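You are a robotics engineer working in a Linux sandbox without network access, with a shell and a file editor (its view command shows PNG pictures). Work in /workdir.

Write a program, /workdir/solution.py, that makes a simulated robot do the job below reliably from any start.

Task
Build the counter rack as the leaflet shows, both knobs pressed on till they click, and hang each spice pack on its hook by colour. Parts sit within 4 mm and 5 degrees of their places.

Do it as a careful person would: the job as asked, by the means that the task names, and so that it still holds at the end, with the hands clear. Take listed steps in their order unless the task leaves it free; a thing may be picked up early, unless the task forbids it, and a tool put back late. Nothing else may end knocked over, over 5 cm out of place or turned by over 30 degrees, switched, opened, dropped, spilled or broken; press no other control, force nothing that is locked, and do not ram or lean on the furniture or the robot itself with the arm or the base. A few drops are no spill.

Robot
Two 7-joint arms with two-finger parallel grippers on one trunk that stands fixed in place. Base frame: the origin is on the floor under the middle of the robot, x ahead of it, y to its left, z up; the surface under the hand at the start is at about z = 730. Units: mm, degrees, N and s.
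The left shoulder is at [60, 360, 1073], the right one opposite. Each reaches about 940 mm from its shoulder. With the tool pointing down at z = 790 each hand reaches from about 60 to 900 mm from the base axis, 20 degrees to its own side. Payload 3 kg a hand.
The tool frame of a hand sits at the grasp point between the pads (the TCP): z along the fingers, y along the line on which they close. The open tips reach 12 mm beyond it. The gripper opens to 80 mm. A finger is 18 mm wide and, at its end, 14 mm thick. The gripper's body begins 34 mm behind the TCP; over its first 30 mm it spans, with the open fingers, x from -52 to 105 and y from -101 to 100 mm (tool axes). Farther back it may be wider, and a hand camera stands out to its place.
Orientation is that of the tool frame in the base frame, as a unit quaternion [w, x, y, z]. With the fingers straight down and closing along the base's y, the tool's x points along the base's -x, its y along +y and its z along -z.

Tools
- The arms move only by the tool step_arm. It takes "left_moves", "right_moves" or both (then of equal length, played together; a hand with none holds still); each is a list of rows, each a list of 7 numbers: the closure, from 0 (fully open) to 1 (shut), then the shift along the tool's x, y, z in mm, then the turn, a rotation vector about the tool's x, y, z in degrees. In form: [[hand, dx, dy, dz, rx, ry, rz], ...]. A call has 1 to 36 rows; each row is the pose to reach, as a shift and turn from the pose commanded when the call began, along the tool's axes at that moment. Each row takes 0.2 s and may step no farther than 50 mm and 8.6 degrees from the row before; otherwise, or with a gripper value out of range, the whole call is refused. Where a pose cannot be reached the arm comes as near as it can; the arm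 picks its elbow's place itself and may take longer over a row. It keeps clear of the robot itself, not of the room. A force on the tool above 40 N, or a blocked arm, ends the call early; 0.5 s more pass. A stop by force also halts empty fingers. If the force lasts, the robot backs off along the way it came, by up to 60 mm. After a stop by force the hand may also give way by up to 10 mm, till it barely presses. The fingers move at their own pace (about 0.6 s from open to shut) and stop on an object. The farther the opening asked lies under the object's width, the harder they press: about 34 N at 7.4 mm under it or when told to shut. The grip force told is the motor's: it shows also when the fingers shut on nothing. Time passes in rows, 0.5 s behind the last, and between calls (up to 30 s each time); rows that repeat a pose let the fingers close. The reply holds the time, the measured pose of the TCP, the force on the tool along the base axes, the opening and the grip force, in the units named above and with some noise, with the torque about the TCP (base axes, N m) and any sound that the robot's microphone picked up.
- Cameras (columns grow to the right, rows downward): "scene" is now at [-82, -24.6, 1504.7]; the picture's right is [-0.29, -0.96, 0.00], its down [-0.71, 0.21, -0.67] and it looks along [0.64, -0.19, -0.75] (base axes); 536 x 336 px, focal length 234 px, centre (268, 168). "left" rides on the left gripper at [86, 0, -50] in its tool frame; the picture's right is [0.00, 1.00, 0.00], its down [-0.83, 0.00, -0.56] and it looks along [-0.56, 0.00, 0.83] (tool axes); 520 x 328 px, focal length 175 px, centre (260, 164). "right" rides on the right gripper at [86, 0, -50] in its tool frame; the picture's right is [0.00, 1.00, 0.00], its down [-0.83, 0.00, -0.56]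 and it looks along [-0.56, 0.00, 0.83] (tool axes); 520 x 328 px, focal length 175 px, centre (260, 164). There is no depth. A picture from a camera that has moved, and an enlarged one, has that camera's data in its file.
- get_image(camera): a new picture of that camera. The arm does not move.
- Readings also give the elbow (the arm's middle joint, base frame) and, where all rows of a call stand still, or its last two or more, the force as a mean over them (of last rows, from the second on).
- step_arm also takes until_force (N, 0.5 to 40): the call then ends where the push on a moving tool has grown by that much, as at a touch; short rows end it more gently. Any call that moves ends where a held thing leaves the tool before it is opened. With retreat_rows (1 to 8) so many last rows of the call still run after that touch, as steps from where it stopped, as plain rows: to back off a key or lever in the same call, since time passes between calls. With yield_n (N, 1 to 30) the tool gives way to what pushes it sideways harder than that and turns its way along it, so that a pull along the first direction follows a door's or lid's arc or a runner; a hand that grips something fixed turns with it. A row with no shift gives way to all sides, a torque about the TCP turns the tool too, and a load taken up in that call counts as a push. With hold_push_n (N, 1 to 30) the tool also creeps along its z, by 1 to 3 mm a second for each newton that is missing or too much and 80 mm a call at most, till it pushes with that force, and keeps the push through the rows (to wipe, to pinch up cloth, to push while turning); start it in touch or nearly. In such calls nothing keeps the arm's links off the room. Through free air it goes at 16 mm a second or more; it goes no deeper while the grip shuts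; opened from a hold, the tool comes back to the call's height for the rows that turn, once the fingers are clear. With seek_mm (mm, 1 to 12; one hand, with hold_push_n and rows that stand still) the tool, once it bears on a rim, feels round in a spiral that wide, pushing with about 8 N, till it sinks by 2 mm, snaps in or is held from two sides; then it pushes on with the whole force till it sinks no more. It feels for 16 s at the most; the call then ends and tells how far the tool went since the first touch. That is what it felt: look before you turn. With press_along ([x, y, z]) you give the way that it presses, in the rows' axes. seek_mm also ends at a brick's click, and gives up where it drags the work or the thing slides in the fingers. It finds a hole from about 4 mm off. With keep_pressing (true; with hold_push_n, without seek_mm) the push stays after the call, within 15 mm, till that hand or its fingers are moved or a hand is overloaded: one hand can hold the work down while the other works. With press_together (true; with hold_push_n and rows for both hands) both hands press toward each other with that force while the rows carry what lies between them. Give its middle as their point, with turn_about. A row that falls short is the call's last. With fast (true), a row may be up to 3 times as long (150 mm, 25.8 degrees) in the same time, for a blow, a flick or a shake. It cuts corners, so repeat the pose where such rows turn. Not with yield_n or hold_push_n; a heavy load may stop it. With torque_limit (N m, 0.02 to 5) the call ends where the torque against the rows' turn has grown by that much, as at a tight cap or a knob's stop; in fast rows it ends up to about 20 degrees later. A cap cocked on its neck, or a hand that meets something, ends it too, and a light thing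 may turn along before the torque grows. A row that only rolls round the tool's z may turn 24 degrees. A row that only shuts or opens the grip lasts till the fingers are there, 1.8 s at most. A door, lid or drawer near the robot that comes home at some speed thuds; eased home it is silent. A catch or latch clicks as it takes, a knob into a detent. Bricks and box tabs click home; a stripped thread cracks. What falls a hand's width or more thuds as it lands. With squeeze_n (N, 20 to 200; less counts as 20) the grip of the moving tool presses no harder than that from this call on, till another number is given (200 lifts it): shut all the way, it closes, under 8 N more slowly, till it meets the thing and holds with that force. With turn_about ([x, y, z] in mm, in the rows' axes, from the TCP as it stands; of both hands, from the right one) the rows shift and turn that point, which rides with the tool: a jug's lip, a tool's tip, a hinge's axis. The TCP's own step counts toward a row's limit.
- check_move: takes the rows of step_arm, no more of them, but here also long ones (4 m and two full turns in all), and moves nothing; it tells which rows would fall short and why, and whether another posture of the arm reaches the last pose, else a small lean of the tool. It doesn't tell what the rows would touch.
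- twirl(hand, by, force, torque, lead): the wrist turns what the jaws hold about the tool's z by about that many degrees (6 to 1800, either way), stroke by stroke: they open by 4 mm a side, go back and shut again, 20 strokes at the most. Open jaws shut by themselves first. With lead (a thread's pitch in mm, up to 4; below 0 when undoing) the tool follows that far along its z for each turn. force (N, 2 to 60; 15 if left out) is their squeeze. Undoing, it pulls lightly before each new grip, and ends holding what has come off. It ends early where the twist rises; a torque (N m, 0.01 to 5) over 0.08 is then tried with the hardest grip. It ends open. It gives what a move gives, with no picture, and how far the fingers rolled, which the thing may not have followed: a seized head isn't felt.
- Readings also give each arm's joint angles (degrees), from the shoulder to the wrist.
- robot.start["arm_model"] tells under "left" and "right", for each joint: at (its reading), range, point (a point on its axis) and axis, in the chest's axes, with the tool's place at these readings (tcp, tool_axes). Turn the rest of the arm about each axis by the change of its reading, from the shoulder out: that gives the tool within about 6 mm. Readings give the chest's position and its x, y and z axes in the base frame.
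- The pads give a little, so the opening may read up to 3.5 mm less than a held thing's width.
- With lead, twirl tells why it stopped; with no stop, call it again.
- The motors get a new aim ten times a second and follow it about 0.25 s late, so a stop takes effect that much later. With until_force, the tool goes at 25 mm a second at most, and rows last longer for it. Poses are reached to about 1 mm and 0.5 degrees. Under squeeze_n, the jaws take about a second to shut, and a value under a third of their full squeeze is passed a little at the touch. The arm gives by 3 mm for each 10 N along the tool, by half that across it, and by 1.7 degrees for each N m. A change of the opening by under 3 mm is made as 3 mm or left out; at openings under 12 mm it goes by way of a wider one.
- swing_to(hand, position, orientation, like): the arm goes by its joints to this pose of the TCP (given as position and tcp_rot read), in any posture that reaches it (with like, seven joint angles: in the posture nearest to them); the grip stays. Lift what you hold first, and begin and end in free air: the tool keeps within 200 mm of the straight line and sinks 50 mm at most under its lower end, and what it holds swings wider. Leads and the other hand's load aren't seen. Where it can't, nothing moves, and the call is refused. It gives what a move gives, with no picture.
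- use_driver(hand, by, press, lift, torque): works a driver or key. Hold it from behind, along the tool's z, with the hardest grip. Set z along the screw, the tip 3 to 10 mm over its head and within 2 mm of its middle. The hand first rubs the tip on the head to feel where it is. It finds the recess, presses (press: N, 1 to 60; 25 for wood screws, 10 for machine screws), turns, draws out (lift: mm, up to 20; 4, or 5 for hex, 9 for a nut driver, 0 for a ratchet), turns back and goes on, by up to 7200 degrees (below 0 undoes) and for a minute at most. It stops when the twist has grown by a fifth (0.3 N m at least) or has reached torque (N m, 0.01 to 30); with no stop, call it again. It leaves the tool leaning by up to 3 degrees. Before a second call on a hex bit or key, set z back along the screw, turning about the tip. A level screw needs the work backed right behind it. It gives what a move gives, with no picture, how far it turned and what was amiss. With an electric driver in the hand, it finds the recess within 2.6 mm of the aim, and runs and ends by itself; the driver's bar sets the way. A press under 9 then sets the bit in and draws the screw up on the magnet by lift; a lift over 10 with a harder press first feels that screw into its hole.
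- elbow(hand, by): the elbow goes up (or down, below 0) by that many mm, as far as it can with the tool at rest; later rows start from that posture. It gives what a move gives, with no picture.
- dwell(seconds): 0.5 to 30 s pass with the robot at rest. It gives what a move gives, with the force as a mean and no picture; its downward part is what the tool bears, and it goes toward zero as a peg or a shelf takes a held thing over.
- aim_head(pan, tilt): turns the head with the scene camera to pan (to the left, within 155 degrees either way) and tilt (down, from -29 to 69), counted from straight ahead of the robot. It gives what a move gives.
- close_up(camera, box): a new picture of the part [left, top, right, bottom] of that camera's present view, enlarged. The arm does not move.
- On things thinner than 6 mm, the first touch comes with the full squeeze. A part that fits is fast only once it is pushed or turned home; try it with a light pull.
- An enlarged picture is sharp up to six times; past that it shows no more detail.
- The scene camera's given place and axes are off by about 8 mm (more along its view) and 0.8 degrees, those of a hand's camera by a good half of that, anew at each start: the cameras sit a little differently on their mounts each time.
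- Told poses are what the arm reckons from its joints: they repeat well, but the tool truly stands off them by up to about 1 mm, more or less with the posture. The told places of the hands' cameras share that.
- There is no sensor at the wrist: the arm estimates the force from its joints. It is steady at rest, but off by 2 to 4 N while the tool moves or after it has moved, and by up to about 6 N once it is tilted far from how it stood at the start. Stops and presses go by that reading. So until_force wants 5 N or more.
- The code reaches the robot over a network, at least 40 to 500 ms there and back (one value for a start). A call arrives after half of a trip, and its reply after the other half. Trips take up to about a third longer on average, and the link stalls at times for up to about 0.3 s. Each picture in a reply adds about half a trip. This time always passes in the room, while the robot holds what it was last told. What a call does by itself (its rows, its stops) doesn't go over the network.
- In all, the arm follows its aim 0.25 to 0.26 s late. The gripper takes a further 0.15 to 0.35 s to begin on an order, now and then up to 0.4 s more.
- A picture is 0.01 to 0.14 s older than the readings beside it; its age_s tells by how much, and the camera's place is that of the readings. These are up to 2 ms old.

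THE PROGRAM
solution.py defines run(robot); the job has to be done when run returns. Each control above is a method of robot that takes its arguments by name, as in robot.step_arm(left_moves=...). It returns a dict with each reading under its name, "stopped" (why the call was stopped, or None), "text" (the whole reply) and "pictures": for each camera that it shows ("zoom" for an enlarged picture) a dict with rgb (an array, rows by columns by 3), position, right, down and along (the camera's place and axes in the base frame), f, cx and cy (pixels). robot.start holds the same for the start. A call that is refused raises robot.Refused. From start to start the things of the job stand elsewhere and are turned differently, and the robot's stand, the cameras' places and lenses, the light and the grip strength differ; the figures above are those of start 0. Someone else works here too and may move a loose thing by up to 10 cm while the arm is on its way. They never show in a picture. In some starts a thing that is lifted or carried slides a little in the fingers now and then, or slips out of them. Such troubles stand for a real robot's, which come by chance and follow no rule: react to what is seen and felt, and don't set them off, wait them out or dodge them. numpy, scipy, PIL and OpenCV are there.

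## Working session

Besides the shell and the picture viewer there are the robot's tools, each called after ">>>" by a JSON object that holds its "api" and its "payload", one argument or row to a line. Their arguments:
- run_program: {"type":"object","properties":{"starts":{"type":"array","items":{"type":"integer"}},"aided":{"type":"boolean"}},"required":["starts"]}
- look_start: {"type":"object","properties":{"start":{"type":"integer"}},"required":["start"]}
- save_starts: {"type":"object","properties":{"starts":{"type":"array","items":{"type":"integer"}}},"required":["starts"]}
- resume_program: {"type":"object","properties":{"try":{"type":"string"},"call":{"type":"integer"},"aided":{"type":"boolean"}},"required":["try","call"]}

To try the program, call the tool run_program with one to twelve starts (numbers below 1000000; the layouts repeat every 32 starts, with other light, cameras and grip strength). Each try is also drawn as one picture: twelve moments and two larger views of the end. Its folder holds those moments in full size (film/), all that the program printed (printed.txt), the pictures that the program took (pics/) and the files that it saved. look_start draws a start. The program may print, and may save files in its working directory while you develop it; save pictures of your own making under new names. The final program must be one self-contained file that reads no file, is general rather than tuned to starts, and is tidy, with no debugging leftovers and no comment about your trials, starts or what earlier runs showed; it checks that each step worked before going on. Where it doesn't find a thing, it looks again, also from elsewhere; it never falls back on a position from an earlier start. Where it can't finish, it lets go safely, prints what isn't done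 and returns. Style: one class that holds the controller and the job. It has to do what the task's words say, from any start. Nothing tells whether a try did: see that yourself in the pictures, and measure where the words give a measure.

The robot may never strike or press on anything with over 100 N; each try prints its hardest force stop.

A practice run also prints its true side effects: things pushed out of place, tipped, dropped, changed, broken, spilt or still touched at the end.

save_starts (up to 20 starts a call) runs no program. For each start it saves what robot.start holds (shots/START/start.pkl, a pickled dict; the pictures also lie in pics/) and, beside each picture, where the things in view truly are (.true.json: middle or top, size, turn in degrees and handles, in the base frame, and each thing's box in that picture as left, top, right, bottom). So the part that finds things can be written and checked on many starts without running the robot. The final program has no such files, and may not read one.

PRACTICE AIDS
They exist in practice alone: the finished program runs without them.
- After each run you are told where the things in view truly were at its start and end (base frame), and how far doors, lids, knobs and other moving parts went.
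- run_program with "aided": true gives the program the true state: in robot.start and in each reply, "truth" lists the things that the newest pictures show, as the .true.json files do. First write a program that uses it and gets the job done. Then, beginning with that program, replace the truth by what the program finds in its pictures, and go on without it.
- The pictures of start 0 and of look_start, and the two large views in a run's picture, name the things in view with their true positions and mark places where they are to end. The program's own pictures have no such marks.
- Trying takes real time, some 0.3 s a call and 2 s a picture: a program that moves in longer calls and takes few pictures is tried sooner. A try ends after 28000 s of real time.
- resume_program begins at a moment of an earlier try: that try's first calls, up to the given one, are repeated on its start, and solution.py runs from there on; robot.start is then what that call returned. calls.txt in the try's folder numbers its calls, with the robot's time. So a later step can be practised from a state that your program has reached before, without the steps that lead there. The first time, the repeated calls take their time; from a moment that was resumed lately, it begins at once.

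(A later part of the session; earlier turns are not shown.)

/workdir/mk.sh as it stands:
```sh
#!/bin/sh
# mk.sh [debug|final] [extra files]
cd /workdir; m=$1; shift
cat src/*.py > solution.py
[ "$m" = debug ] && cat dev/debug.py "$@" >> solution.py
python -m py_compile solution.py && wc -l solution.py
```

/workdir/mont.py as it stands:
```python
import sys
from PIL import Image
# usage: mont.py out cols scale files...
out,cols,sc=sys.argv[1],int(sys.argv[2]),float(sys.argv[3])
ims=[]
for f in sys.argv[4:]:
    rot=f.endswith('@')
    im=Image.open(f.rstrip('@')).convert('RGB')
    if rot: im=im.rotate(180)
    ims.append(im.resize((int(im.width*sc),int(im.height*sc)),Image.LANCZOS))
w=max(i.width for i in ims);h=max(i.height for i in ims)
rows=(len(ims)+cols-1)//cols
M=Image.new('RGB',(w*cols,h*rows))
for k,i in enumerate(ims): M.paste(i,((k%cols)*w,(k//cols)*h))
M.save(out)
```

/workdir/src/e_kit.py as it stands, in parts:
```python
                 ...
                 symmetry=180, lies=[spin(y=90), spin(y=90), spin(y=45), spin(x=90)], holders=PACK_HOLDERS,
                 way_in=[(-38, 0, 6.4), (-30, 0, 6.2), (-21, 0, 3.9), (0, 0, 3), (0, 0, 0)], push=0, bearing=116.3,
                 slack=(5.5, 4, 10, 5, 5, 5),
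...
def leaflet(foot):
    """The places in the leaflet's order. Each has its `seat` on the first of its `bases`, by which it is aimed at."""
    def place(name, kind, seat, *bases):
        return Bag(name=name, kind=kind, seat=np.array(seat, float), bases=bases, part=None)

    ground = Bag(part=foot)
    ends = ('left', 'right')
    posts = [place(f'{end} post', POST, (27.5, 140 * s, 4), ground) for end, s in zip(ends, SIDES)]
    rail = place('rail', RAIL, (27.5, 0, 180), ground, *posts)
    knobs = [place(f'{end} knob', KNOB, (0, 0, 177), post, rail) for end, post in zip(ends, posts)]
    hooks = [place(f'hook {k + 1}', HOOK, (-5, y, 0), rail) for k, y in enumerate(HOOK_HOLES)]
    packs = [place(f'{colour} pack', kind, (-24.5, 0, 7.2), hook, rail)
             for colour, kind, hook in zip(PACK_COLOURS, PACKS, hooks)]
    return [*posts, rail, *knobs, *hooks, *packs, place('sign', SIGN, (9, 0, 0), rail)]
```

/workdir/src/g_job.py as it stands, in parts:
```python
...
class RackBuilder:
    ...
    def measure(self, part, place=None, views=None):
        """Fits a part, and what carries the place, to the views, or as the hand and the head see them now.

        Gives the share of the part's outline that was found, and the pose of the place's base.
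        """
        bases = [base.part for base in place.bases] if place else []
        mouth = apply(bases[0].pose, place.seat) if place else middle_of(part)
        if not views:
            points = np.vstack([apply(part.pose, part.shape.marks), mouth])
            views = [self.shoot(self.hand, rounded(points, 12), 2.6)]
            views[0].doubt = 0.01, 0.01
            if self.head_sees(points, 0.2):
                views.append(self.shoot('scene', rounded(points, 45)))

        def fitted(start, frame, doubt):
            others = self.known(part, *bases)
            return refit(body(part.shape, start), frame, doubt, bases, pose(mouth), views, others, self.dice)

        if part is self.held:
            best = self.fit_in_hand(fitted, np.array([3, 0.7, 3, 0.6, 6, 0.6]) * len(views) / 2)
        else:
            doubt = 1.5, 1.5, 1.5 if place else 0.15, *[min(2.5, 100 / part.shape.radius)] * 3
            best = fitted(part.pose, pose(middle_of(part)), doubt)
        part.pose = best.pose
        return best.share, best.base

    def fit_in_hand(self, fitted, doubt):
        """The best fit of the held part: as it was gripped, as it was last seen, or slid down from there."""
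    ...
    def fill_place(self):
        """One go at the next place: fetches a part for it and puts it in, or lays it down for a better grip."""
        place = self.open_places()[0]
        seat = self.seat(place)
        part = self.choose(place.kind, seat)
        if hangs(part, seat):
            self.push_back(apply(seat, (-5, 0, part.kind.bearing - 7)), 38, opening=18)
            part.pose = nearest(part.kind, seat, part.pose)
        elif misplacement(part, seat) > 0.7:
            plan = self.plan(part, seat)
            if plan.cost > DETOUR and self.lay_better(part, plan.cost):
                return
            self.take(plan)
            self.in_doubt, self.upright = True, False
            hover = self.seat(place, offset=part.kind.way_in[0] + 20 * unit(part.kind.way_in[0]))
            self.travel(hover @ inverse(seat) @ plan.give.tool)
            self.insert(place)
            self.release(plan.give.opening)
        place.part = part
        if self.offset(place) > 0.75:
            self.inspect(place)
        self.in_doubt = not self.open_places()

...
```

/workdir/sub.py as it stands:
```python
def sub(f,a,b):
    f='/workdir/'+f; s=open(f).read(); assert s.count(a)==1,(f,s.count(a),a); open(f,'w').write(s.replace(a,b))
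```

>>> {"api": "run_program", "payload": {
  "starts": [79,96,99,101,102,103,106,107,108,112,114,115]
}}

```text
start 79: the program ran to its end; ended at 845 s after 506 calls; force stops 0; side effects: none; picture: runs/031_start79/film.png
truly, at the start (base frame, mm): rack post middle [520.0, -15.0, 833.0], turned -90.0 degrees; rack post middle [520.0, -445.0, 833.0], turned -90.0 degrees; hook rail middle [329.0, -171.0, 757.0], turned -87.0 degrees; display hook middle [431.0, -5.0, 756.0], turned -90.0 degrees; pepper pack middle [360.0, -470.0, 802.0], turned -90.0 degrees; display hook middle [346.0, 50.0, 756.0], turned -90.0 degrees; turmeric pack middle [450.0, -470.0, 802.0], turned -90.0 degrees; display hook middle [467.0, 71.0, 745.0], turned -75.0 degrees; chilli pack middle [360.0, -558.0, 802.0], turned -90.0 degrees; display hook middle [366.0, 177.0, 745.0], turned 173.0 degrees; cinnamon pack middle [450.0, -558.0, 802.0], turned -90.0 degrees; card sign middle [555.0, -230.0, 767.0], turned -90.0 degrees; post knob middle [313.0, 13.0, 750.0], turned 42.0 degrees; post knob middle [274.0, -371.0, 750.0], turned -96.0 degrees; rack foot middle [448.0, -230.0, 763.0], turned -90.0 degrees; counter rack leaflet middle [711.0, -257.0, 863.0], turned -89.0 degrees
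truly, at the end (base frame, mm): rack post middle [475.0, -90.0, 837.0], turned -39.0 degrees; rack post middle [475.0, -370.0, 837.0], turned -89.0 degrees; hook rail middle [475.0, -229.0, 921.0], turned -90.0 degrees; display hook middle [444.0, -134.0, 918.0], turned -90.0 degrees; pepper pack middle [444.0, -133.0, 871.0], turned -90.0 degrees; display hook middle [444.0, -197.0, 918.0], turned -90.0 degrees; turmeric pack middle [445.0, -198.0, 871.0], turned -90.0 degrees; display hook middle [444.0, -261.0, 918.0], turned -90.0 degrees; chilli pack middle [446.0, -261.0, 871.0], turned -90.0 degrees; display hook middle [444.0, -326.0, 918.0], turned -90.0 degrees; cinnamon pack middle [444.0, -326.0, 871.0], turned -91.0 degrees; card sign middle [482.0, -230.0, 948.0], turned -90.0 degrees; post knob middle [475.0, -90.0, 930.0], turned 60.0 degrees; post knob middle [474.0, -370.0, 930.0], turned -52.0 degrees; label card middle [550.0, 755.0, 761.0], its own corners [[515.0, 786.0, 760.0], [534.0, 711.0, 760.0], [585.0, 723.0, 760.0], [566.0, 799.0, 760.0]], 100% lying open; marker pen middle [560.0, 580.0, 769.0], turned -172.0 degrees
truly, parts that move: kitchen scale tare button slides from 0 (shut) to 2 (open) mm: -0 at the start, -0 to -0 on the way, -0 at the end
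The rack is built and the packs hang on it.
1894s cpu 206 short; laid knob r

start 96: the program ran to its end; ended at 895 s after 484 calls; force stops 0; side effects: none; picture: runs/031_start96/film.png
truly, at the start (base frame, mm): rack post middle [620.0, -65.0, 833.0], turned -90.0 degrees; rack post middle [620.0, -495.0, 833.0], turned -90.0 degrees; hook rail middle [396.0, -280.0, 765.0], turned -90.0 degrees; display hook middle [531.0, -55.0, 756.0], turned -90.0 degrees; pepper pack middle [460.0, -520.0, 802.0], turned -90.0 degrees; display hook middle [445.0, 26.0, 745.0], turned 13.0 degrees; turmeric pack middle [550.0, -520.0, 802.0], turned -90.0 degrees; display hook middle [556.0, 0.0, 753.0], turned -36.0 degrees; chilli pack middle [460.0, -608.0, 802.0], turned -90.0 degrees; display hook middle [506.0, 136.0, 745.0], turned -115.0 degrees; cinnamon pack middle [550.0, -608.0, 802.0], turned -90.0 degrees; card sign middle [655.0, -280.0, 767.0], turned -90.0 degrees; post knob middle [393.0, -25.0, 750.0], turned 77.0 degrees; post knob middle [331.0, -415.0, 750.0], turned -167.0 degrees; rack foot middle [547.0, -280.0, 763.0], turned -90.0 degrees; counter rack work board middle [505.0, -280.0, 753.0], turned -90.0 degrees
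truly, at the end (base frame, mm): rack post middle [575.0, -140.0, 837.0], turned -14.0 degrees; rack post middle [575.0, -421.0, 837.0], turned 59.0 degrees; hook rail middle [575.0, -280.0, 921.0], turned -90.0 degrees; display hook middle [544.0, -185.0, 918.0], turned -90.0 degrees; pepper pack middle [542.0, -185.0, 871.0], turned -90.0 degrees; display hook middle [545.0, -313.0, 918.0], turned -90.0 degrees; turmeric pack middle [544.0, -248.0, 871.0], turned -89.0 degrees; display hook middle [544.0, -248.0, 918.0], turned -90.0 degrees; chilli pack middle [545.0, -313.0, 871.0], turned -89.0 degrees; display hook middle [545.0, -376.0, 918.0], turned -90.0 degrees; cinnamon pack middle [545.0, -376.0, 871.0], turned -90.0 degrees; card sign middle [581.0, -280.0, 948.0], turned -90.0 degrees; post knob middle [574.0, -141.0, 930.0], turned 97.0 degrees; post knob middle [575.0, -421.0, 930.0], turned -46.0 degrees
truly, parts that move: kitchen scale tare button slides from 0 (shut) to 2 (open) mm: -0 at the start, -0 to -0 on the way, -0 at the end
The rack is built and the packs hang on it.
1872s cpu 198 laid knob r

start 99: the program ran to its end; ended at 744 s after 453 calls; force stops 0; side effects: none; picture: runs/031_start99/film.png
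truly, at the start (base frame, mm): rack post middle [620.0, -65.0, 833.0], turned -90.0 degrees; rack post middle [620.0, -495.0, 833.0], turned -90.0 degrees; hook rail middle [396.0, -280.0, 765.0], turned -90.0 degrees; display hook middle [522.0, -59.0, 753.0], turned 98.0 degrees; pepper pack middle [460.0, -520.0, 802.0], turned -90.0 degrees; display hook middle [446.0, 0.0, 756.0], turned -90.0 degrees; turmeric pack middle [550.0, -520.0, 802.0], turned -90.0 degrees; display hook middle [555.0, 59.0, 745.0], turned 161.0 degrees; chilli pack middle [460.0, -608.0, 802.0], turned -90.0 degrees; display hook middle [446.0, 55.0, 756.0], turned -90.0 degrees; cinnamon pack middle [550.0, -608.0, 802.0], turned -90.0 degrees; card sign middle [655.0, -280.0, 767.0], turned -90.0 degrees; post knob middle [442.0, -129.0, 750.0], turned 159.0 degrees; post knob middle [423.0, -472.0, 750.0], turned -113.0 degrees; rack foot middle [548.0, -280.0, 763.0], turned -90.0 degrees; counter rack work board middle [505.0, -280.0, 753.0], turned -90.0 degrees
truly, at the end (base frame, mm): rack post middle [575.0, -140.0, 837.0], turned -8.0 degrees; rack post middle [575.0, -420.0, 837.0], turned 9.0 degrees; hook rail middle [575.0, -279.0, 921.0], turned -90.0 degrees; display hook middle [545.0, -183.0, 918.0], turned -90.0 degrees; pepper pack middle [545.0, -182.0, 871.0], turned -90.0 degrees; display hook middle [545.0, -247.0, 918.0], turned -90.0 degrees; turmeric pack middle [543.0, -247.0, 871.0], turned -90.0 degrees; display hook middle [545.0, -375.0, 918.0], turned -90.0 degrees; chilli pack middle [544.0, -311.0, 871.0], turned -90.0 degrees; display hook middle [545.0, -311.0, 918.0], turned -90.0 degrees; cinnamon pack middle [543.0, -375.0, 871.0],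 turned -89.0 degrees; card sign middle [582.0, -279.0, 948.0], turned -90.0 degrees; post knob middle [574.0, -140.0, 930.0], turned 175.0 degrees; post knob middle [575.0, -420.0, 930.0], turned -100.0 degrees
truly, parts that move: kitchen scale tare button slides from 0 (shut) to 2 (open) mm: -0 at the start, -0 to -0 on the way, -0 at the end
The rack is built and the packs hang on it.
1665s cpu 186

start 101: the program ran to its end; ended at 906 s after 484 calls; force stops 0; side effects: none; picture: runs/031_start101/film.png
truly, at the start (base frame, mm): rack post middle [670.0, -65.0, 833.0], turned -90.0 degrees; rack post middle [670.0, -495.0, 833.0], turned -90.0 degrees; hook rail middle [433.0, -311.0, 764.0], turned 115.0 degrees; display hook middle [623.0, -37.0, 745.0], turned 81.0 degrees; pepper pack middle [510.0, -520.0, 802.0], turned -90.0 degrees; display hook middle [477.0, -15.0, 748.0], turned -68.0 degrees; turmeric pack middle [600.0, -520.0, 802.0], turned -90.0 degrees; display hook middle [607.0, 67.0, 745.0], turned 32.0 degrees; chilli pack middle [510.0, -608.0, 802.0], turned -90.0 degrees; display hook middle [570.0, 143.0, 745.0], turned 80.0 degrees; cinnamon pack middle [600.0, -608.0, 802.0], turned -90.0 degrees; card sign middle [705.0, -280.0, 767.0], turned -90.0 degrees; post knob middle [417.0, -26.0, 750.0], turned 176.0 degrees; post knob middle [435.0, -485.0, 750.0], turned -90.0 degrees; counter rack work board middle [555.0, -280.0, 753.0], turned -90.0 degrees; rack foot middle [598.0, -280.0, 763.0], turned -90.0 degrees
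truly, at the end (base frame, mm): rack post middle [625.0, -140.0, 837.0], turned 17.0 degrees; rack post middle [625.0, -420.0, 837.0], turned 112.0 degrees; hook rail middle [625.0, -279.0, 921.0], turned -90.0 degrees; display hook middle [595.0, -184.0, 918.0], turned -90.0 degrees; pepper pack middle [594.0, -184.0, 871.0], turned -90.0 degrees; display hook middle [595.0, -376.0, 918.0], turned -90.0 degrees; turmeric pack middle [595.0, -247.0, 871.0], turned -90.0 degrees; display hook middle [595.0, -247.0, 918.0], turned -90.0 degrees; chilli pack middle [592.0, -311.0, 871.0], turned -90.0 degrees; display hook middle [595.0, -311.0, 918.0], turned -90.0 degrees; cinnamon pack middle [595.0, -377.0, 871.0], turned -90.0 degrees; card sign middle [632.0, -280.0, 948.0], turned -90.0 degrees; post knob middle [625.0, -140.0, 930.0], turned -93.0 degrees; post knob middle [625.0, -420.0, 930.0], turned 6.0 degrees
truly, parts that move: kitchen scale tare button slides from 0 (shut) to 2 (open) mm: -0 at the start, -0 to -0 on the way, -0 at the end
The rack is built and the packs hang on it.
1890s cpu 186 miss post

start 102: the program ran to its end; ended at 821 s after 466 calls; force stops 0; side effects: none; picture: runs/031_start102/film.png
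truly, at the start (base frame, mm): rack post middle [720.0, -65.0, 833.0], turned -90.0 degrees; rack post middle [720.0, -495.0, 833.0], turned -90.0 degrees; hook rail middle [521.0, -262.0, 761.0], turned 96.0 degrees; display hook middle [631.0, -55.0, 756.0], turned -90.0 degrees; pepper pack middle [560.0, -520.0, 802.0], turned -90.0 degrees; display hook middle [479.0, -3.0, 745.0], turned -56.0 degrees; turmeric pack middle [650.0, -520.0, 802.0], turned -90.0 degrees; display hook middle [593.0, -7.0, 753.0], turned -74.0 degrees; chilli pack middle [560.0, -608.0, 802.0], turned -90.0 degrees; display hook middle [606.0, 67.0, 745.0], turned 25.0 degrees; cinnamon pack middle [650.0, -608.0, 802.0], turned -90.0 degrees; card sign middle [755.0, -280.0, 767.0], turned -90.0 degrees; post knob middle [469.0, -67.0, 750.0], turned -104.0 degrees; post knob middle [456.0, -414.0, 750.0], turned 97.0 degrees; counter rack work board middle [605.0, -280.0, 753.0], turned -90.0 degrees; rack foot middle [647.0, -280.0, 763.0], turned -90.0 degrees
truly, at the end (base frame, mm): rack post middle [675.0, -140.0, 837.0], turned -68.0 degrees; rack post middle [675.0, -420.0, 837.0], turned -22.0 degrees; hook rail middle [675.0, -280.0, 921.0], turned -90.0 degrees; display hook middle [645.0, -184.0, 918.0], turned -90.0 degrees; pepper pack middle [645.0, -183.0, 871.0], turned -90.0 degrees; display hook middle [644.0, -312.0, 918.0], turned -90.0 degrees; turmeric pack middle [645.0, -247.0, 871.0], turned -90.0 degrees; display hook middle [645.0, -248.0, 918.0], turned -90.0 degrees; chilli pack middle [644.0, -312.0, 871.0], turned -90.0 degrees; display hook middle [644.0, -376.0, 918.0], turned -90.0 degrees; cinnamon pack middle [644.0, -375.0, 871.0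], turned -91.0 degrees; card sign middle [681.0, -280.0, 948.0], turned -90.0 degrees; post knob middle [674.0, -420.0, 930.0], turned -101.0 degrees; post knob middle [675.0, -140.0, 930.0], turned -176.0 degrees
truly, parts that move: kitchen scale tare button slides from 0 (shut) to 2 (open) mm: -0 at the start, -0 to -0 on the way, -0 at the end
The rack is built and the packs hang on it.
1739s cpu 176 miss post; short

start 103: the program ran to its end; ended at 932 s after 550 calls; force stops 0; side effects: none; picture: runs/031_start103/film.png
truly, at the start (base frame, mm): rack post middle [570.0, -65.0, 833.0], turned -90.0 degrees; rack post middle [570.0, -495.0, 833.0], turned -90.0 degrees; hook rail middle [376.0, -287.0, 761.0], turned 85.0 degrees; display hook middle [481.0, -55.0, 756.0], turned -90.0 degrees; pepper pack middle [410.0, -520.0, 802.0], turned -90.0 degrees; display hook middle [396.0, 0.0, 756.0], turned -90.0 degrees; turmeric pack middle [500.0, -520.0, 802.0], turned -90.0 degrees; display hook middle [507.0, 31.0, 745.0], turned 111.0 degrees; chilli pack middle [410.0, -608.0, 802.0], turned -90.0 degrees; display hook middle [432.0, 74.0, 745.0], turned -88.0 degrees; cinnamon pack middle [500.0, -608.0, 802.0], turned -90.0 degrees; card sign middle [605.0, -280.0, 767.0], turned -90.0 degrees; post knob middle [394.0, -47.0, 750.0], turned 36.0 degrees; post knob middle [287.0, -430.0, 750.0], turned -120.0 degrees; rack foot middle [498.0, -280.0, 763.0], turned -90.0 degrees; counter rack leaflet middle [784.0, -285.0, 863.0], turned -85.0 degrees
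truly, at the end (base frame, mm): rack post middle [525.0, -140.0, 837.0], turned 142.0 degrees; rack post middle [525.0, -420.0, 837.0], turned -27.0 degrees; hook rail middle [525.0, -280.0, 921.0], turned -90.0 degrees; display hook middle [494.0, -184.0, 918.0], turned -90.0 degrees; pepper pack middle [494.0, -184.0, 871.0], turned -90.0 degrees; display hook middle [495.0, -248.0, 918.0], turned -90.0 degrees; turmeric pack middle [493.0, -248.0, 871.0], turned -90.0 degrees; display hook middle [495.0, -312.0, 918.0], turned -90.0 degrees; chilli pack middle [496.0, -312.0, 871.0], turned -90.0 degrees; display hook middle [495.0, -376.0, 918.0], turned -90.0 degrees; cinnamon pack middle [495.0, -377.0, 871.0], turned -90.0 degrees; card sign middle [532.0, -280.0, 948.0], turned -90.0 degrees; post knob middle [525.0, -140.0, 930.0], turned 63.0 degrees; post knob middle [525.0, -420.0, 930.0], turned -108.0 degrees; label card middle [600.0, 705.0, 761.0], its own corners [[565.0, 736.0, 760.0], [584.0, 661.0, 760.0], [635.0, 673.0, 760.0], [616.0, 749.0, 760.0]], 100% lying open
truly, parts that move: kitchen scale tare button slides from 0 (shut) to 2 (open) mm: -0 at the start, -0 to -0 on the way, -0 at the end
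The rack is built and the packs hang on it.
2013s cpu 225 laid knob r; miss hook; miss hook; miss hook; miss hook

start 106: the program ran to its end; ended at 968 s after 504 calls; force stops 0; side effects: none; picture: runs/031_start106/film.png
truly, at the start (base frame, mm): rack post middle [720.0, -115.0, 833.0], turned -90.0 degrees; rack post middle [720.0, -545.0, 833.0], turned -90.0 degrees; hook rail middle [539.0, -348.0, 757.0], turned 80.0 degrees; display hook middle [675.0, -101.0, 748.0], turned 87.0 degrees; pepper pack middle [560.0, -570.0, 802.0], turned -90.0 degrees; display hook middle [528.0, -60.0, 745.0], turned 29.0 degrees; turmeric pack middle [650.0, -570.0, 802.0], turned -90.0 degrees; display hook middle [666.0, -28.0, 745.0], turned -79.0 degrees; chilli pack middle [560.0, -658.0, 802.0], turned -90.0 degrees; display hook middle [605.0, 60.0, 745.0], turned -146.0 degrees; cinnamon pack middle [650.0, -658.0, 802.0], turned -90.0 degrees; card sign middle [755.0, -330.0, 767.0], turned -90.0 degrees; post knob middle [457.0, -95.0, 750.0], turned 41.0 degrees; post knob middle [477.0, -605.0, 750.0], turned -2.0 degrees; kitchen scale tare button middle [764.0, 295.0, 779.0], slid to -0.0 (shut 0.0, open 2.0); kitchen scale middle [850.0, 350.0, 769.0], turned -90.0 degrees
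truly, at the end (base frame, mm): rack post middle [675.0, -190.0, 837.0], turned 160.0 degrees; rack post middle [675.0, -470.0, 837.0], turned -4.0 degrees; hook rail middle [674.0, -330.0, 921.0], turned -90.0 degrees; display hook middle [645.0, -426.0, 918.0], turned -90.0 degrees; pepper pack middle [644.0, -234.0, 871.0], turned -89.0 degrees; display hook middle [644.0, -298.0, 918.0], turned -90.0 degrees; turmeric pack middle [644.0, -298.0, 871.0], turned -90.0 degrees; display hook middle [644.0, -234.0, 918.0], turned -90.0 degrees; chilli pack middle [645.0, -361.0, 871.0], turned -89.0 degrees; display hook middle [644.0, -362.0, 918.0], turned -90.0 degrees; cinnamon pack middle [645.0, -427.0, 871.0], turned -91.0 degrees; card sign middle [681.0, -329.0, 948.0], turned -90.0 degrees; post knob middle [675.0, -470.0, 930.0], turned 87.0 degrees
truly, parts that move: kitchen scale tare button slides from 0 (shut) to 2 (open) mm: -0 at the start, -0 to -0 on the way, -0 at the end
The rack is built and the packs hang on it.
2011s cpu 196 laid hook r; laid hook r

start 107: the program ran to its end; ended at 857 s after 469 calls; force stops 0; side effects: none; picture: runs/031_start107/film.png
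truly, at the start (base frame, mm): rack post middle [620.0, -15.0, 833.0], turned -90.0 degrees; rack post middle [620.0, -445.0, 833.0], turned -90.0 degrees; hook rail middle [334.0, -427.0, 757.0], turned 91.0 degrees; display hook middle [531.0, -5.0, 756.0], turned -90.0 degrees; pepper pack middle [460.0, -470.0, 802.0], turned -90.0 degrees; display hook middle [446.0, 50.0, 756.0], turned -90.0 degrees; turmeric pack middle [550.0, -470.0, 802.0], turned -90.0 degrees; display hook middle [571.0, 76.0, 745.0], turned -96.0 degrees; chilli pack middle [460.0, -558.0, 802.0], turned -90.0 degrees; display hook middle [540.0, 153.0, 745.0], turned 159.0 degrees; cinnamon pack middle [550.0, -558.0, 802.0], turned -90.0 degrees; card sign middle [655.0, -230.0, 767.0], turned -90.0 degrees; post knob middle [351.0, -66.0, 750.0], turned 173.0 degrees; post knob middle [439.0, -390.0, 750.0], turned -49.0 degrees; rack foot middle [547.0, -230.0, 763.0], turned -90.0 degrees; counter rack work board middle [505.0, -230.0, 753.0], turned -90.0 degrees
truly, at the end (base frame, mm): rack post middle [575.0, -90.0, 837.0], turned 10.0 degrees; rack post middle [575.0, -370.0, 837.0], turned 0.0 degrees; hook rail middle [575.0, -230.0, 921.0], turned -90.0 degrees; display hook middle [545.0, -134.0, 918.0], turned -90.0 degrees; pepper pack middle [544.0, -134.0, 871.0], turned -91.0 degrees; display hook middle [545.0, -197.0, 918.0], turned -90.0 degrees; turmeric pack middle [543.0, -198.0, 871.0], turned -90.0 degrees; display hook middle [545.0, -262.0, 918.0], turned -90.0 degrees; chilli pack middle [545.0, -261.0, 871.0], turned -91.0 degrees; display hook middle [544.0, -326.0, 918.0], turned -90.0 degrees; cinnamon pack middle [544.0, -326.0, 871.0], turned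 -92.0 degrees; card sign middle [582.0, -230.0, 948.0], turned -90.0 degrees; post knob middle [575.0, -90.0, 930.0], turned -157.0 degrees; post knob middle [574.0, -370.0, 930.0], turned 123.0 degrees
truly, parts that move: kitchen scale tare button slides from 0 (shut) to 2 (open) mm: -0 at the start, -0 to -0 on the way, -0 at the end
The rack is built and the packs hang on it.
1840s cpu 197 right knob: there is no free way for hand

start 108: the program ran to its end; ended at 798 s after 491 calls; force stops 0; side effects: none; picture: runs/031_start108/film.png
truly, at the start (base frame, mm): rack post middle [770.0, -165.0, 833.0], turned -90.0 degrees; rack post middle [770.0, -595.0, 833.0], turned -90.0 degrees; hook rail middle [518.0, -383.0, 763.0], turned 101.0 degrees; display hook middle [681.0, -155.0, 756.0], turned -90.0 degrees; pepper pack middle [610.0, -620.0, 802.0], turned -90.0 degrees; display hook middle [609.0, -153.0, 745.0], turned -11.0 degrees; turmeric pack middle [700.0, -620.0, 802.0], turned -90.0 degrees; display hook middle [690.0, -92.0, 745.0], turned 3.0 degrees; chilli pack middle [610.0, -708.0, 802.0], turned -90.0 degrees; display hook middle [574.0, -10.0, 745.0], turned 150.0 degrees; cinnamon pack middle [700.0, -708.0, 802.0], turned -90.0 degrees; card sign middle [805.0, -380.0, 767.0], turned -90.0 degrees; post knob middle [502.0, -165.0, 750.0], turned 64.0 degrees; post knob middle [479.0, -647.0, 750.0], turned -69.0 degrees; counter rack work board middle [655.0, -380.0, 753.0], turned -90.0 degrees; rack foot middle [698.0, -380.0, 763.0], turned -90.0 degrees
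truly, at the end (base frame, mm): rack post middle [725.0, -240.0, 837.0], turned 3.0 degrees; rack post middle [725.0, -520.0, 837.0], turned -13.0 degrees; hook rail middle [725.0, -379.0, 921.0], turned -90.0 degrees; display hook middle [695.0, -283.0, 918.0], turned -90.0 degrees; pepper pack middle [695.0, -283.0, 871.0], turned -89.0 degrees; display hook middle [695.0, -348.0, 918.0], turned -90.0 degrees; turmeric pack middle [694.0, -348.0, 871.0], turned -90.0 degrees; display hook middle [695.0, -412.0, 918.0], turned -90.0 degrees; chilli pack middle [696.0, -412.0, 871.0], turned -90.0 degrees; display hook middle [695.0, -475.0, 918.0], turned -90.0 degrees; cinnamon pack middle [696.0, -475.0, 871.0], turned -90.0 degrees; card sign middle [732.0, -379.0, 948.0], turned -90.0 degrees; post knob middle [725.0, -240.0, 930.0], turned 113.0 degrees; post knob middle [725.0, -520.0, 930.0], turned 14.0 degrees
truly, parts that move: kitchen scale tare button slides from 0 (shut) to 2 (open) mm: -0 at the start, -0 to -0 on the way, -0 at the end
The rack is built and the packs hang on it.
1792s cpu 193 short

start 112: the program ran to its end; ended at 1005 s after 478 calls; force stops 0; side effects: none; picture: runs/031_start112/film.png
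truly, at the start (base frame, mm): rack post middle [570.0, -65.0, 833.0], turned -90.0 degrees; rack post middle [570.0, -495.0, 833.0], turned -90.0 degrees; hook rail middle [346.0, -280.0, 765.0], turned -90.0 degrees; display hook middle [481.0, -55.0, 756.0], turned -90.0 degrees; pepper pack middle [410.0, -520.0, 802.0], turned -90.0 degrees; display hook middle [415.0, -3.0, 752.0], turned -128.0 degrees; turmeric pack middle [500.0, -520.0, 802.0], turned -90.0 degrees; display hook middle [589.0, 64.0, 745.0], turned -162.0 degrees; chilli pack middle [410.0, -608.0, 802.0], turned -90.0 degrees; display hook middle [431.0, 120.0, 745.0], turned -37.0 degrees; cinnamon pack middle [500.0, -608.0, 802.0], turned -90.0 degrees; card sign middle [605.0, -280.0, 767.0], turned -90.0 degrees; post knob middle [378.0, -96.0, 750.0], turned 98.0 degrees; kitchen scale tare button middle [614.0, 345.0, 779.0], slid to -0.0 (shut 0.0, open 2.0); rack foot middle [498.0, -280.0, 763.0], turned -90.0 degrees; counter rack work board middle [455.0, -280.0, 753.0], turned -90.0 degrees
truly, at the end (base frame, mm): rack post middle [525.0, -140.0, 837.0], turned -19.0 degrees; rack post middle [525.0, -420.0, 837.0], turned 14.0 degrees; hook rail middle [525.0, -280.0, 921.0], turned -90.0 degrees; display hook middle [494.0, -184.0, 918.0], turned -90.0 degrees; pepper pack middle [493.0, -183.0, 871.0], turned -91.0 degrees; turmeric pack middle [495.0, -246.0, 871.0], turned -90.0 degrees; display hook middle [495.0, -312.0, 918.0], turned -90.0 degrees; chilli pack middle [495.0, -311.0, 871.0], turned -90.0 degrees; display hook middle [495.0, -376.0, 918.0], turned -90.0 degrees; cinnamon pack middle [495.0, -375.0, 871.0], turned -90.0 degrees; card sign middle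 [532.0, -280.0, 948.0], turned -90.0 degrees; post knob middle [524.0, -140.0, 930.0], turned 146.0 degrees; post knob middle [525.0, -420.0, 930.0], turned 50.0 degrees; label card middle [600.0, 705.0, 761.0], its own corners [[565.0, 736.0, 760.0], [584.0, 661.0, 760.0], [635.0, 673.0, 760.0], [616.0, 749.0, 760.0]], 100% lying open; label card middle [600.0, 805.0, 761.0], its own corners [[583.0, 848.0, 760.0], [566.0, 772.0, 760.0], [617.0, 761.0, 760.0], [634.0, 838.0, 760.0]], 100% lying open
truly, parts that move: kitchen scale tare button slides from 0 (shut) to 2 (open) mm: -0 at the start, -0 to -0 on the way, -0 at the end
The rack is built and the packs hang on it.
1928s cpu 199 laid knob r; short

start 114: the program ran to its end; ended at 870 s after 517 calls; force stops 0; side effects: none; picture: runs/031_start114/film.png
truly, at the start (base frame, mm): rack post middle [620.0, -15.0, 833.0], turned -90.0 degrees; rack post middle [620.0, -445.0, 833.0], turned -90.0 degrees; hook rail middle [396.0, -230.0, 765.0], turned -90.0 degrees; display hook middle [495.0, -32.0, 745.0], turned -95.0 degrees; pepper pack middle [460.0, -470.0, 802.0], turned -90.0 degrees; display hook middle [463.0, 39.0, 753.0], turned -168.0 degrees; turmeric pack middle [550.0, -470.0, 802.0], turned -90.0 degrees; display hook middle [561.0, 69.0, 745.0], turned 48.0 degrees; chilli pack middle [460.0, -558.0, 802.0], turned -90.0 degrees; display hook middle [485.0, 142.0, 745.0], turned -144.0 degrees; cinnamon pack middle [550.0, -558.0, 802.0], turned -90.0 degrees; card sign middle [655.0, -230.0, 767.0], turned -90.0 degrees; post knob middle [437.0, -99.0, 750.0], turned 35.0 degrees; post knob middle [329.0, -483.0, 750.0], turned -156.0 degrees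; rack foot middle [548.0, -230.0, 763.0], turned -90.0 degrees; counter rack work board middle [505.0, -230.0, 753.0], turned -90.0 degrees
truly, at the end (base frame, mm): rack post middle [575.0, -90.0, 837.0], turned 20.0 degrees; rack post middle [575.0, -370.0, 837.0], turned -38.0 degrees; hook rail middle [575.0, -230.0, 921.0], turned -90.0 degrees; display hook middle [544.0, -133.0, 918.0], turned -90.0 degrees; pepper pack middle [544.0, -133.0, 871.0], turned -90.0 degrees; display hook middle [545.0, -198.0, 918.0], turned -90.0 degrees; turmeric pack middle [545.0, -197.0, 871.0], turned -90.0 degrees; display hook middle [545.0, -262.0, 918.0], turned -90.0 degrees; chilli pack middle [545.0, -262.0, 871.0], turned -90.0 degrees; display hook middle [545.0, -325.0, 918.0], turned -90.0 degrees; cinnamon pack middle [544.0, -325.0, 871.0], turned -90.0 degrees; card sign middle [581.0, -229.0, 948.0], turned -90.0 degrees; post knob middle [575.0, -90.0, 930.0], turned 64.0 degrees; post knob middle [575.0, -370.0, 930.0], turned -21.0 degrees
truly, parts that move: kitchen scale tare button slides from 0 (shut) to 2 (open) mm: -0 at the start, -0 to -0 on the way, -0 at the end
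The rack is built and the packs hang on it.
1861s cpu 211

start 115: the program ran to its end; ended at 743 s after 466 calls; force stops 0; side effects: none; picture: runs/031_start115/film.png
truly, at the start (base frame, mm): rack post middle [670.0, -115.0, 833.0], turned -90.0 degrees; rack post middle [670.0, -545.0, 833.0], turned -90.0 degrees; hook rail middle [384.0, -281.0, 757.0], turned -86.0 degrees; display hook middle [574.0, -113.0, 753.0], turned 89.0 degrees; pepper pack middle [510.0, -570.0, 802.0], turned -90.0 degrees; display hook middle [496.0, -50.0, 756.0], turned -90.0 degrees; turmeric pack middle [600.0, -570.0, 802.0], turned -90.0 degrees; display hook middle [596.0, -11.0, 745.0], turned 92.0 degrees; chilli pack middle [510.0, -658.0, 802.0], turned -90.0 degrees; display hook middle [489.0, 20.0, 745.0], turned 25.0 degrees; cinnamon pack middle [600.0, -658.0, 802.0], turned -90.0 degrees; card sign middle [705.0, -330.0, 767.0], turned -90.0 degrees; post knob middle [461.0, -208.0, 750.0], turned 42.0 degrees; post knob middle [428.0, -470.0, 750.0], turned -106.0 degrees; counter rack work board middle [555.0, -330.0, 753.0], turned -90.0 degrees; rack foot middle [598.0, -330.0, 763.0], turned -90.0 degrees
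truly, at the end (base frame, mm): rack post middle [625.0, -190.0, 837.0], turned -1.0 degrees; rack post middle [625.0, -470.0, 837.0], turned 57.0 degrees; hook rail middle [625.0, -330.0, 921.0], turned -90.0 degrees; display hook middle [595.0, -235.0, 918.0], turned -90.0 degrees; pepper pack middle [594.0, -235.0, 871.0], turned -90.0 degrees; display hook middle [595.0, -299.0, 918.0], turned -90.0 degrees; turmeric pack middle [595.0, -299.0, 871.0], turned -88.0 degrees; display hook middle [595.0, -363.0, 918.0], turned -90.0 degrees; chilli pack middle [594.0, -363.0, 871.0], turned -91.0 degrees; display hook middle [595.0, -427.0, 918.0], turned -90.0 degrees; cinnamon pack middle [594.0, -427.0, 871.0], turned -91.0 degrees; card sign middle [632.0, -330.0, 948.0], turned -90.0 degrees; post knob middle [625.0, -190.0, 930.0], turned 71.0 degrees; post knob middle [625.0, -470.0, 930.0], turned 7.0 degrees
truly, parts that move: kitchen scale tare button slides from 0 (shut) to 2 (open) mm: -0 at the start, -0 to -0 on the way, -0 at the end
The rack is built and the packs hang on it.
1722s cpu 183
```

```bash
cd /workdir; python - <<'EOF'
from sub import sub
sub('src/e_kit.py', "(-24.5, 0, 7.2), hook, rail", "(-25.5, 0, 7.2), hook, rail")
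sub('src/e_kit.py', "[(-38, 0, 6.4), (-30, 0, 6.2), (-21, 0, 3.9),", "[(-37, 0, 6.4), (-29, 0, 6.2), (-20, 0, 3.9),")
sub('src/g_job.py', "(-5, 0, part.kind.bearing - 7)", "(-4, 0, part.kind.bearing - 7)")
EOF
for s in 101 102 103; do echo == $s; grep "plan\|press\|hand \[" runs/031_start$s/log.txt | grep -B3 -A3 "press False" | sed 's/  */ /g' | cut -c10-175; done; grep -B5 -A3 TROUBLE runs/031_start107/log.txt | sed 's/  */ /g' | cut -c1-230
```

```text
== 101
 plan seat 18 0.5s right w 14 [ 72.3 -215.1 157.1] y-54 l[-0. -0.] 32 8 -> [ 27.5 -140. 161. ] y146 l[0. 0.] 24 10
 measure d013 0.90 [90, 89, 76] 2 hand [ 0.1 0.1 -0.6 0.7 0.2 0.3] base [-0.3 0.5 0.1 -0.1 0.1 -0.2]
 measure d014 0.86 [86, 86, 77] 2 hand [-1.3 -0. 1.3 -0.1 2.1 0.1] base [-0.2 0.6 0.2 -0.1 0. -0. ]
 press False 10.0 from [-0.1 0.1 46.7] to [ 1.7 0.1 40.5] [0.6, 0.1, -0.9]
 measure d015 0.88 [88, 87, 77] 2 hand [ 1.1 0. -0.8 -0.4 -2.8 -0.1] base [-0.4 0.3 -0.7 -0. -0. -0. ]
 press True 11.0 from [-0.2 -0.1 47.1] to [1. 0.3 0.4] [0.6, -0.3, -2.2]
 plan seat 52 0.4s right w 28 [-164.2 -30. 19.5] y115 l[-16. -6.] 46 30 -> [ 27.5 -1.4 177.3] y-90 l[15. 0.] 38 22
== 102
plan seat 16 0.6s right w 14 [ 73.6 -214.9 157. ] y79 l[ 0. -0.] 32 6 -> [ 27.5 -140. 161. ] y148 l[0. 0.] 24 9
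 measure d013 0.88 [87, 84, 75] 2 hand [ 0.7 -0.4 -0.7 0.1 0.3 -0.3] base [-0.1 0.6 -0.6 -0. -0. -0. ]
 measure d014 0.86 [86, 86, 79] 2 hand [-0.1 -0. 0.4 0. 1.8 -0.4] base [ 0.6 0.4 -0.4 -0. 0. -0. ]
 press False 10.0 from [ 0.3 0.4 47.2] to [ 0.7 0.6 41.8] [-1.2, -3.2, 0.5]
 measure d015 0.85 [84, 85, 76] 2 hand [ 0.4 -0.1 -0.5 -0.3 -2.4 -0.7] base [ 0.4 0.6 -0.6 -0. 0.1 -0.1]
 press True 11.0 from [ 0.3 -0.8 47.4] to [0.5 0.1 0.7] [0.2, -1.5, 0.6]
 plan seat 74 1.8s right w 28 [-128.6 19.9 20.1] y101 l[-14. 2.] 46 44 -> [ 27.5 -2.1 179.7] y-90 l[15. -0.] 38 25
== 103
 measure d036 0.77 [74, 77, 57] 1 hand [-0.4 0.4 -1. 1.2 2.6 0. ] base [-0.6 0.7 -0.7 -0. -0. 0.1]
 measure d037 0.80 [78, 80, 78] 1 hand [-1.7 0.1 0.2 0.2 4.6 0.1] base [-0.8 0.6 -0. 0. 0. 0.1]
 measure d038 0.86 [86, 84, 85] 1 hand [-0.3 0. -0. -0. 1. -0. ] base [-0.8 0.5 0.4 0. -0. 0. ]
 press False 6.0 from [ 0. 0.6 17. ] to [ 0.2 0.6 12. ] [-0.1, 1.0, 1.6]
 measure d039 0.88 [88, 84, 86] 1 hand [-0.2 -0. -0.1 0.1 0.8 0.1] base [-0.8 0.5 0.2 0.1 0. -0. ]
 press False 6.6000000000000005 from [ 0.3 0. 17.1] to [ 0.5 0. 11.9] [0.6, 2.3, 2.1]
 measure d040 0.92 [92, 92, 67] 1 hand [-0.8 0.1 0. 0.1 2.4 0.1] base [-0.7 0.5 0.1 0. -0. 0. ]
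 press False 7.199999999999999 from [-0.2 0.2 17. ] to [ 0.7 0.1 12.3] [0.7, 0.7, 2.1]
 measure d041 0.91 [88, 91, 73] 1 hand [-2.2 -0.1 0.1 -0. 6.8 0.1] base [-0.8 0.4 0.2 0. -0. -0. ]
 measure d042 0.89 [88, 89, 83] 1 hand [-0.5 -0. -0.1 0.1 2.3 0.3] base [-0.7 0.2 0.6 -0. 0. -0.1]
 press False 7.800000000000001 from [ 0.2 0. 17.4] to [ 1. 0.3 11.7] [-0.3, 1.5, 1.8]
 measure d043 0.85 [78, 79, 65] 1 hand [ 6.8 -0.3 0.7 -0.7 -19.6 -0.5] base [-0.5 0.4 0.4 -0. -0. 0. ]
 measure d044 0.78 [78, 74, 62] 1 hand [ 0. 0.2 -0.2 0.1 0.4 0. ] base [-0.4 0.6 -0.2 0. 0. 0.1]
 press True 8.100000000000001 from [-0.1 -0.6 17.2] to [0.2 0.6 0.2] [0.5, 0.4, 2.1]
 781 c163 swing [ 13. -31. -36. 150. -30. 58. -82.] -> [-22. -25. -2. 151. -11. 53. -97.]
 788 c166 search knob 0.93 [-109.1 -159.9 -0.8][51.5 0.1 -0.1]
 788 c166 locate d026 knob
 794 c166 plan seat 92 5.9s right w 20 [-110.8 -158.7 16.4] y-36 l[ -9. -12.] 38 54 -> [ 29. -141.3 198.4] y134 l[11. 10.] 30 32
 795 c166 travel failed [ 39.7 -170.8 294.3] y175 l[-1. -8.] [ 1. -5. -6. 132. -1. 44. -179.] -> [-116.6 -154.4 42.9] y-36 l[ -9. -12.] at [ 39.7 -170.8 294.3] y175 l[-1. -8.] [ 1. -5. -6. 132. -1. 44. -179.]
 795 c166 TROUBLE RuntimeError('there is no free way for the hand')
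 802 c168 swing [ 1. -5. -6. 132. -1. 45. -179.] -> [ 1. -5. -6. 132. -1. 45. -179.]
 802 c168 ===== right knob
 817 c174 swing [-25. -50. 36. 159. 34. 73. 41.] -> [ 14. -41. -0. 161. 8. 63. 64.]
```

```bash
cd /workdir; grep -B5 "measure d036" runs/031_start103/log.txt | sed 's/  */ /g' | cut -c1-200; python mont.py /tmp/a.png 3 1.2 runs/031_start103/d036_*.jpg runs/031_start103/d041_*.jpg runs/031_start103/d044_*.jpg; grep -c "\] 1 hand" runs/03[1]_start*/log.txt runs/02[89]_start*/log.txt | grep -v ":0" | tr '\n' ' '
```

```text
1052 c228 locate d033 hook
1054 c228 plan seat 168 1.7s right w 14 [ 8.2 232.4 36.5] y90 l[-30. 0.] 32 34 -> [ 23.9 104.2 200.2] y90 l[-30. 0.] 24 94
1065 c231 measure d034 0.83 [] 2 free [-1. 1.1 0.1 -0.1 0.4 0.2] base 
1071 c234 grip 13.0 [2.6, 1.8, 2.3] [ 56. 38. -15. 111. -15. 54. -37.]
1081 c236 measure d035 0.75 [75, 70, 68] 1 hand [-0.9 0.7 2. 0.8 0.9 -0.2] base [-0.7 0.3 -0.6 0. -0. -0. ]
1089 c241 measure d036 0.77 [74, 77, 57] 1 hand [-0.4 0.4 -1. 1.2 2.6 0. ] base [-0.6 0.7 -0.7 -0. -0. 0.1]
runs/031_start102/log.txt:2 runs/031_start103/log.txt:10 runs/031_start107/log.txt:2 runs/031_start108/log.txt:2 runs/031_start112/log.txt:2 runs/031_start115/log.txt:1 runs/031_start79/log.txt:2 runs/031_start96/log.txt:2 runs/028_start65/log.txt:2 runs/028_start66/log.txt:4 runs/028_start68/log.txt:2 runs/028_start73/log.txt:2 runs/028_start76/log.txt:4 runs/028_start81/log.txt:2 runs/029_start36/log.txt:3 runs/029_start45/log.txt:2 runs/029_start66/log.txt:2 runs/029_start79/log.txt:2 
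```

View /tmp/a.png

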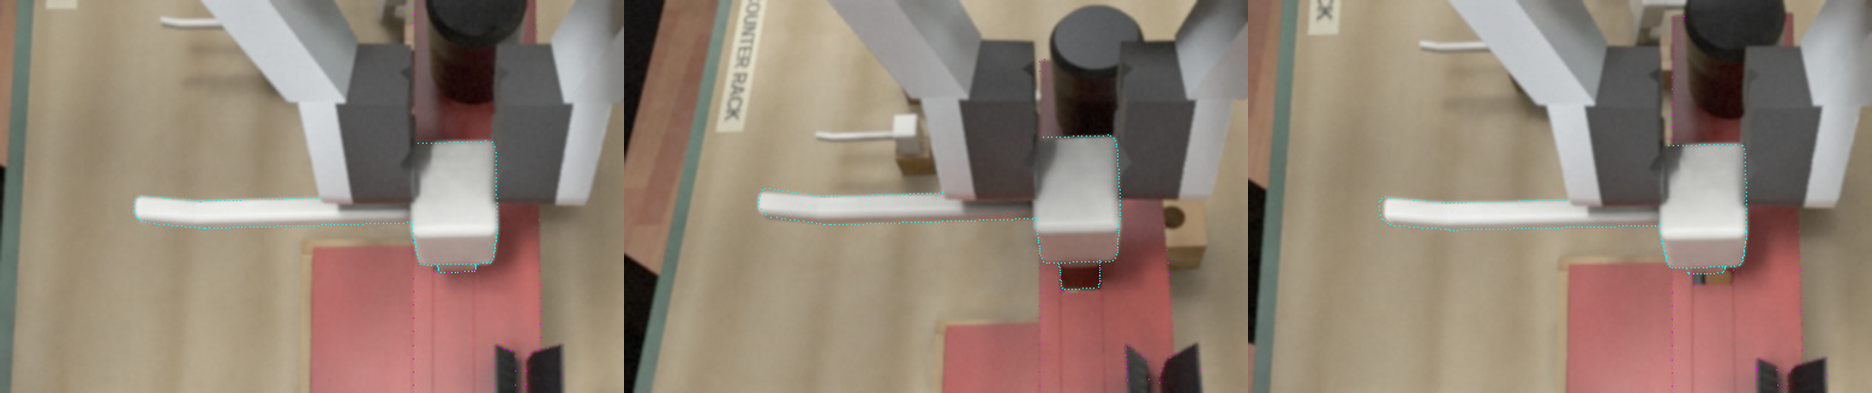

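```bash
cd /workdir; python - <<'EOF'
from sub import sub
sub('src/g_job.py', '''            best = self.fit_in_hand(fitted, np.array([3, 0.7, 3, 0.6, 6, 0.6]) * len(views) / 2)
''', '''            doubt = (3, 0.7, 3, 0.6, 6, 0.6) if len(views) > 1 else (1.5, 0.35, 1.5, 0.3, 1, 0.3)
            best = self.fit_in_hand(fitted, doubt)
''')
EOF
./mk.sh debug; python -c "import solution"
```

```text
2005 solution.py
```

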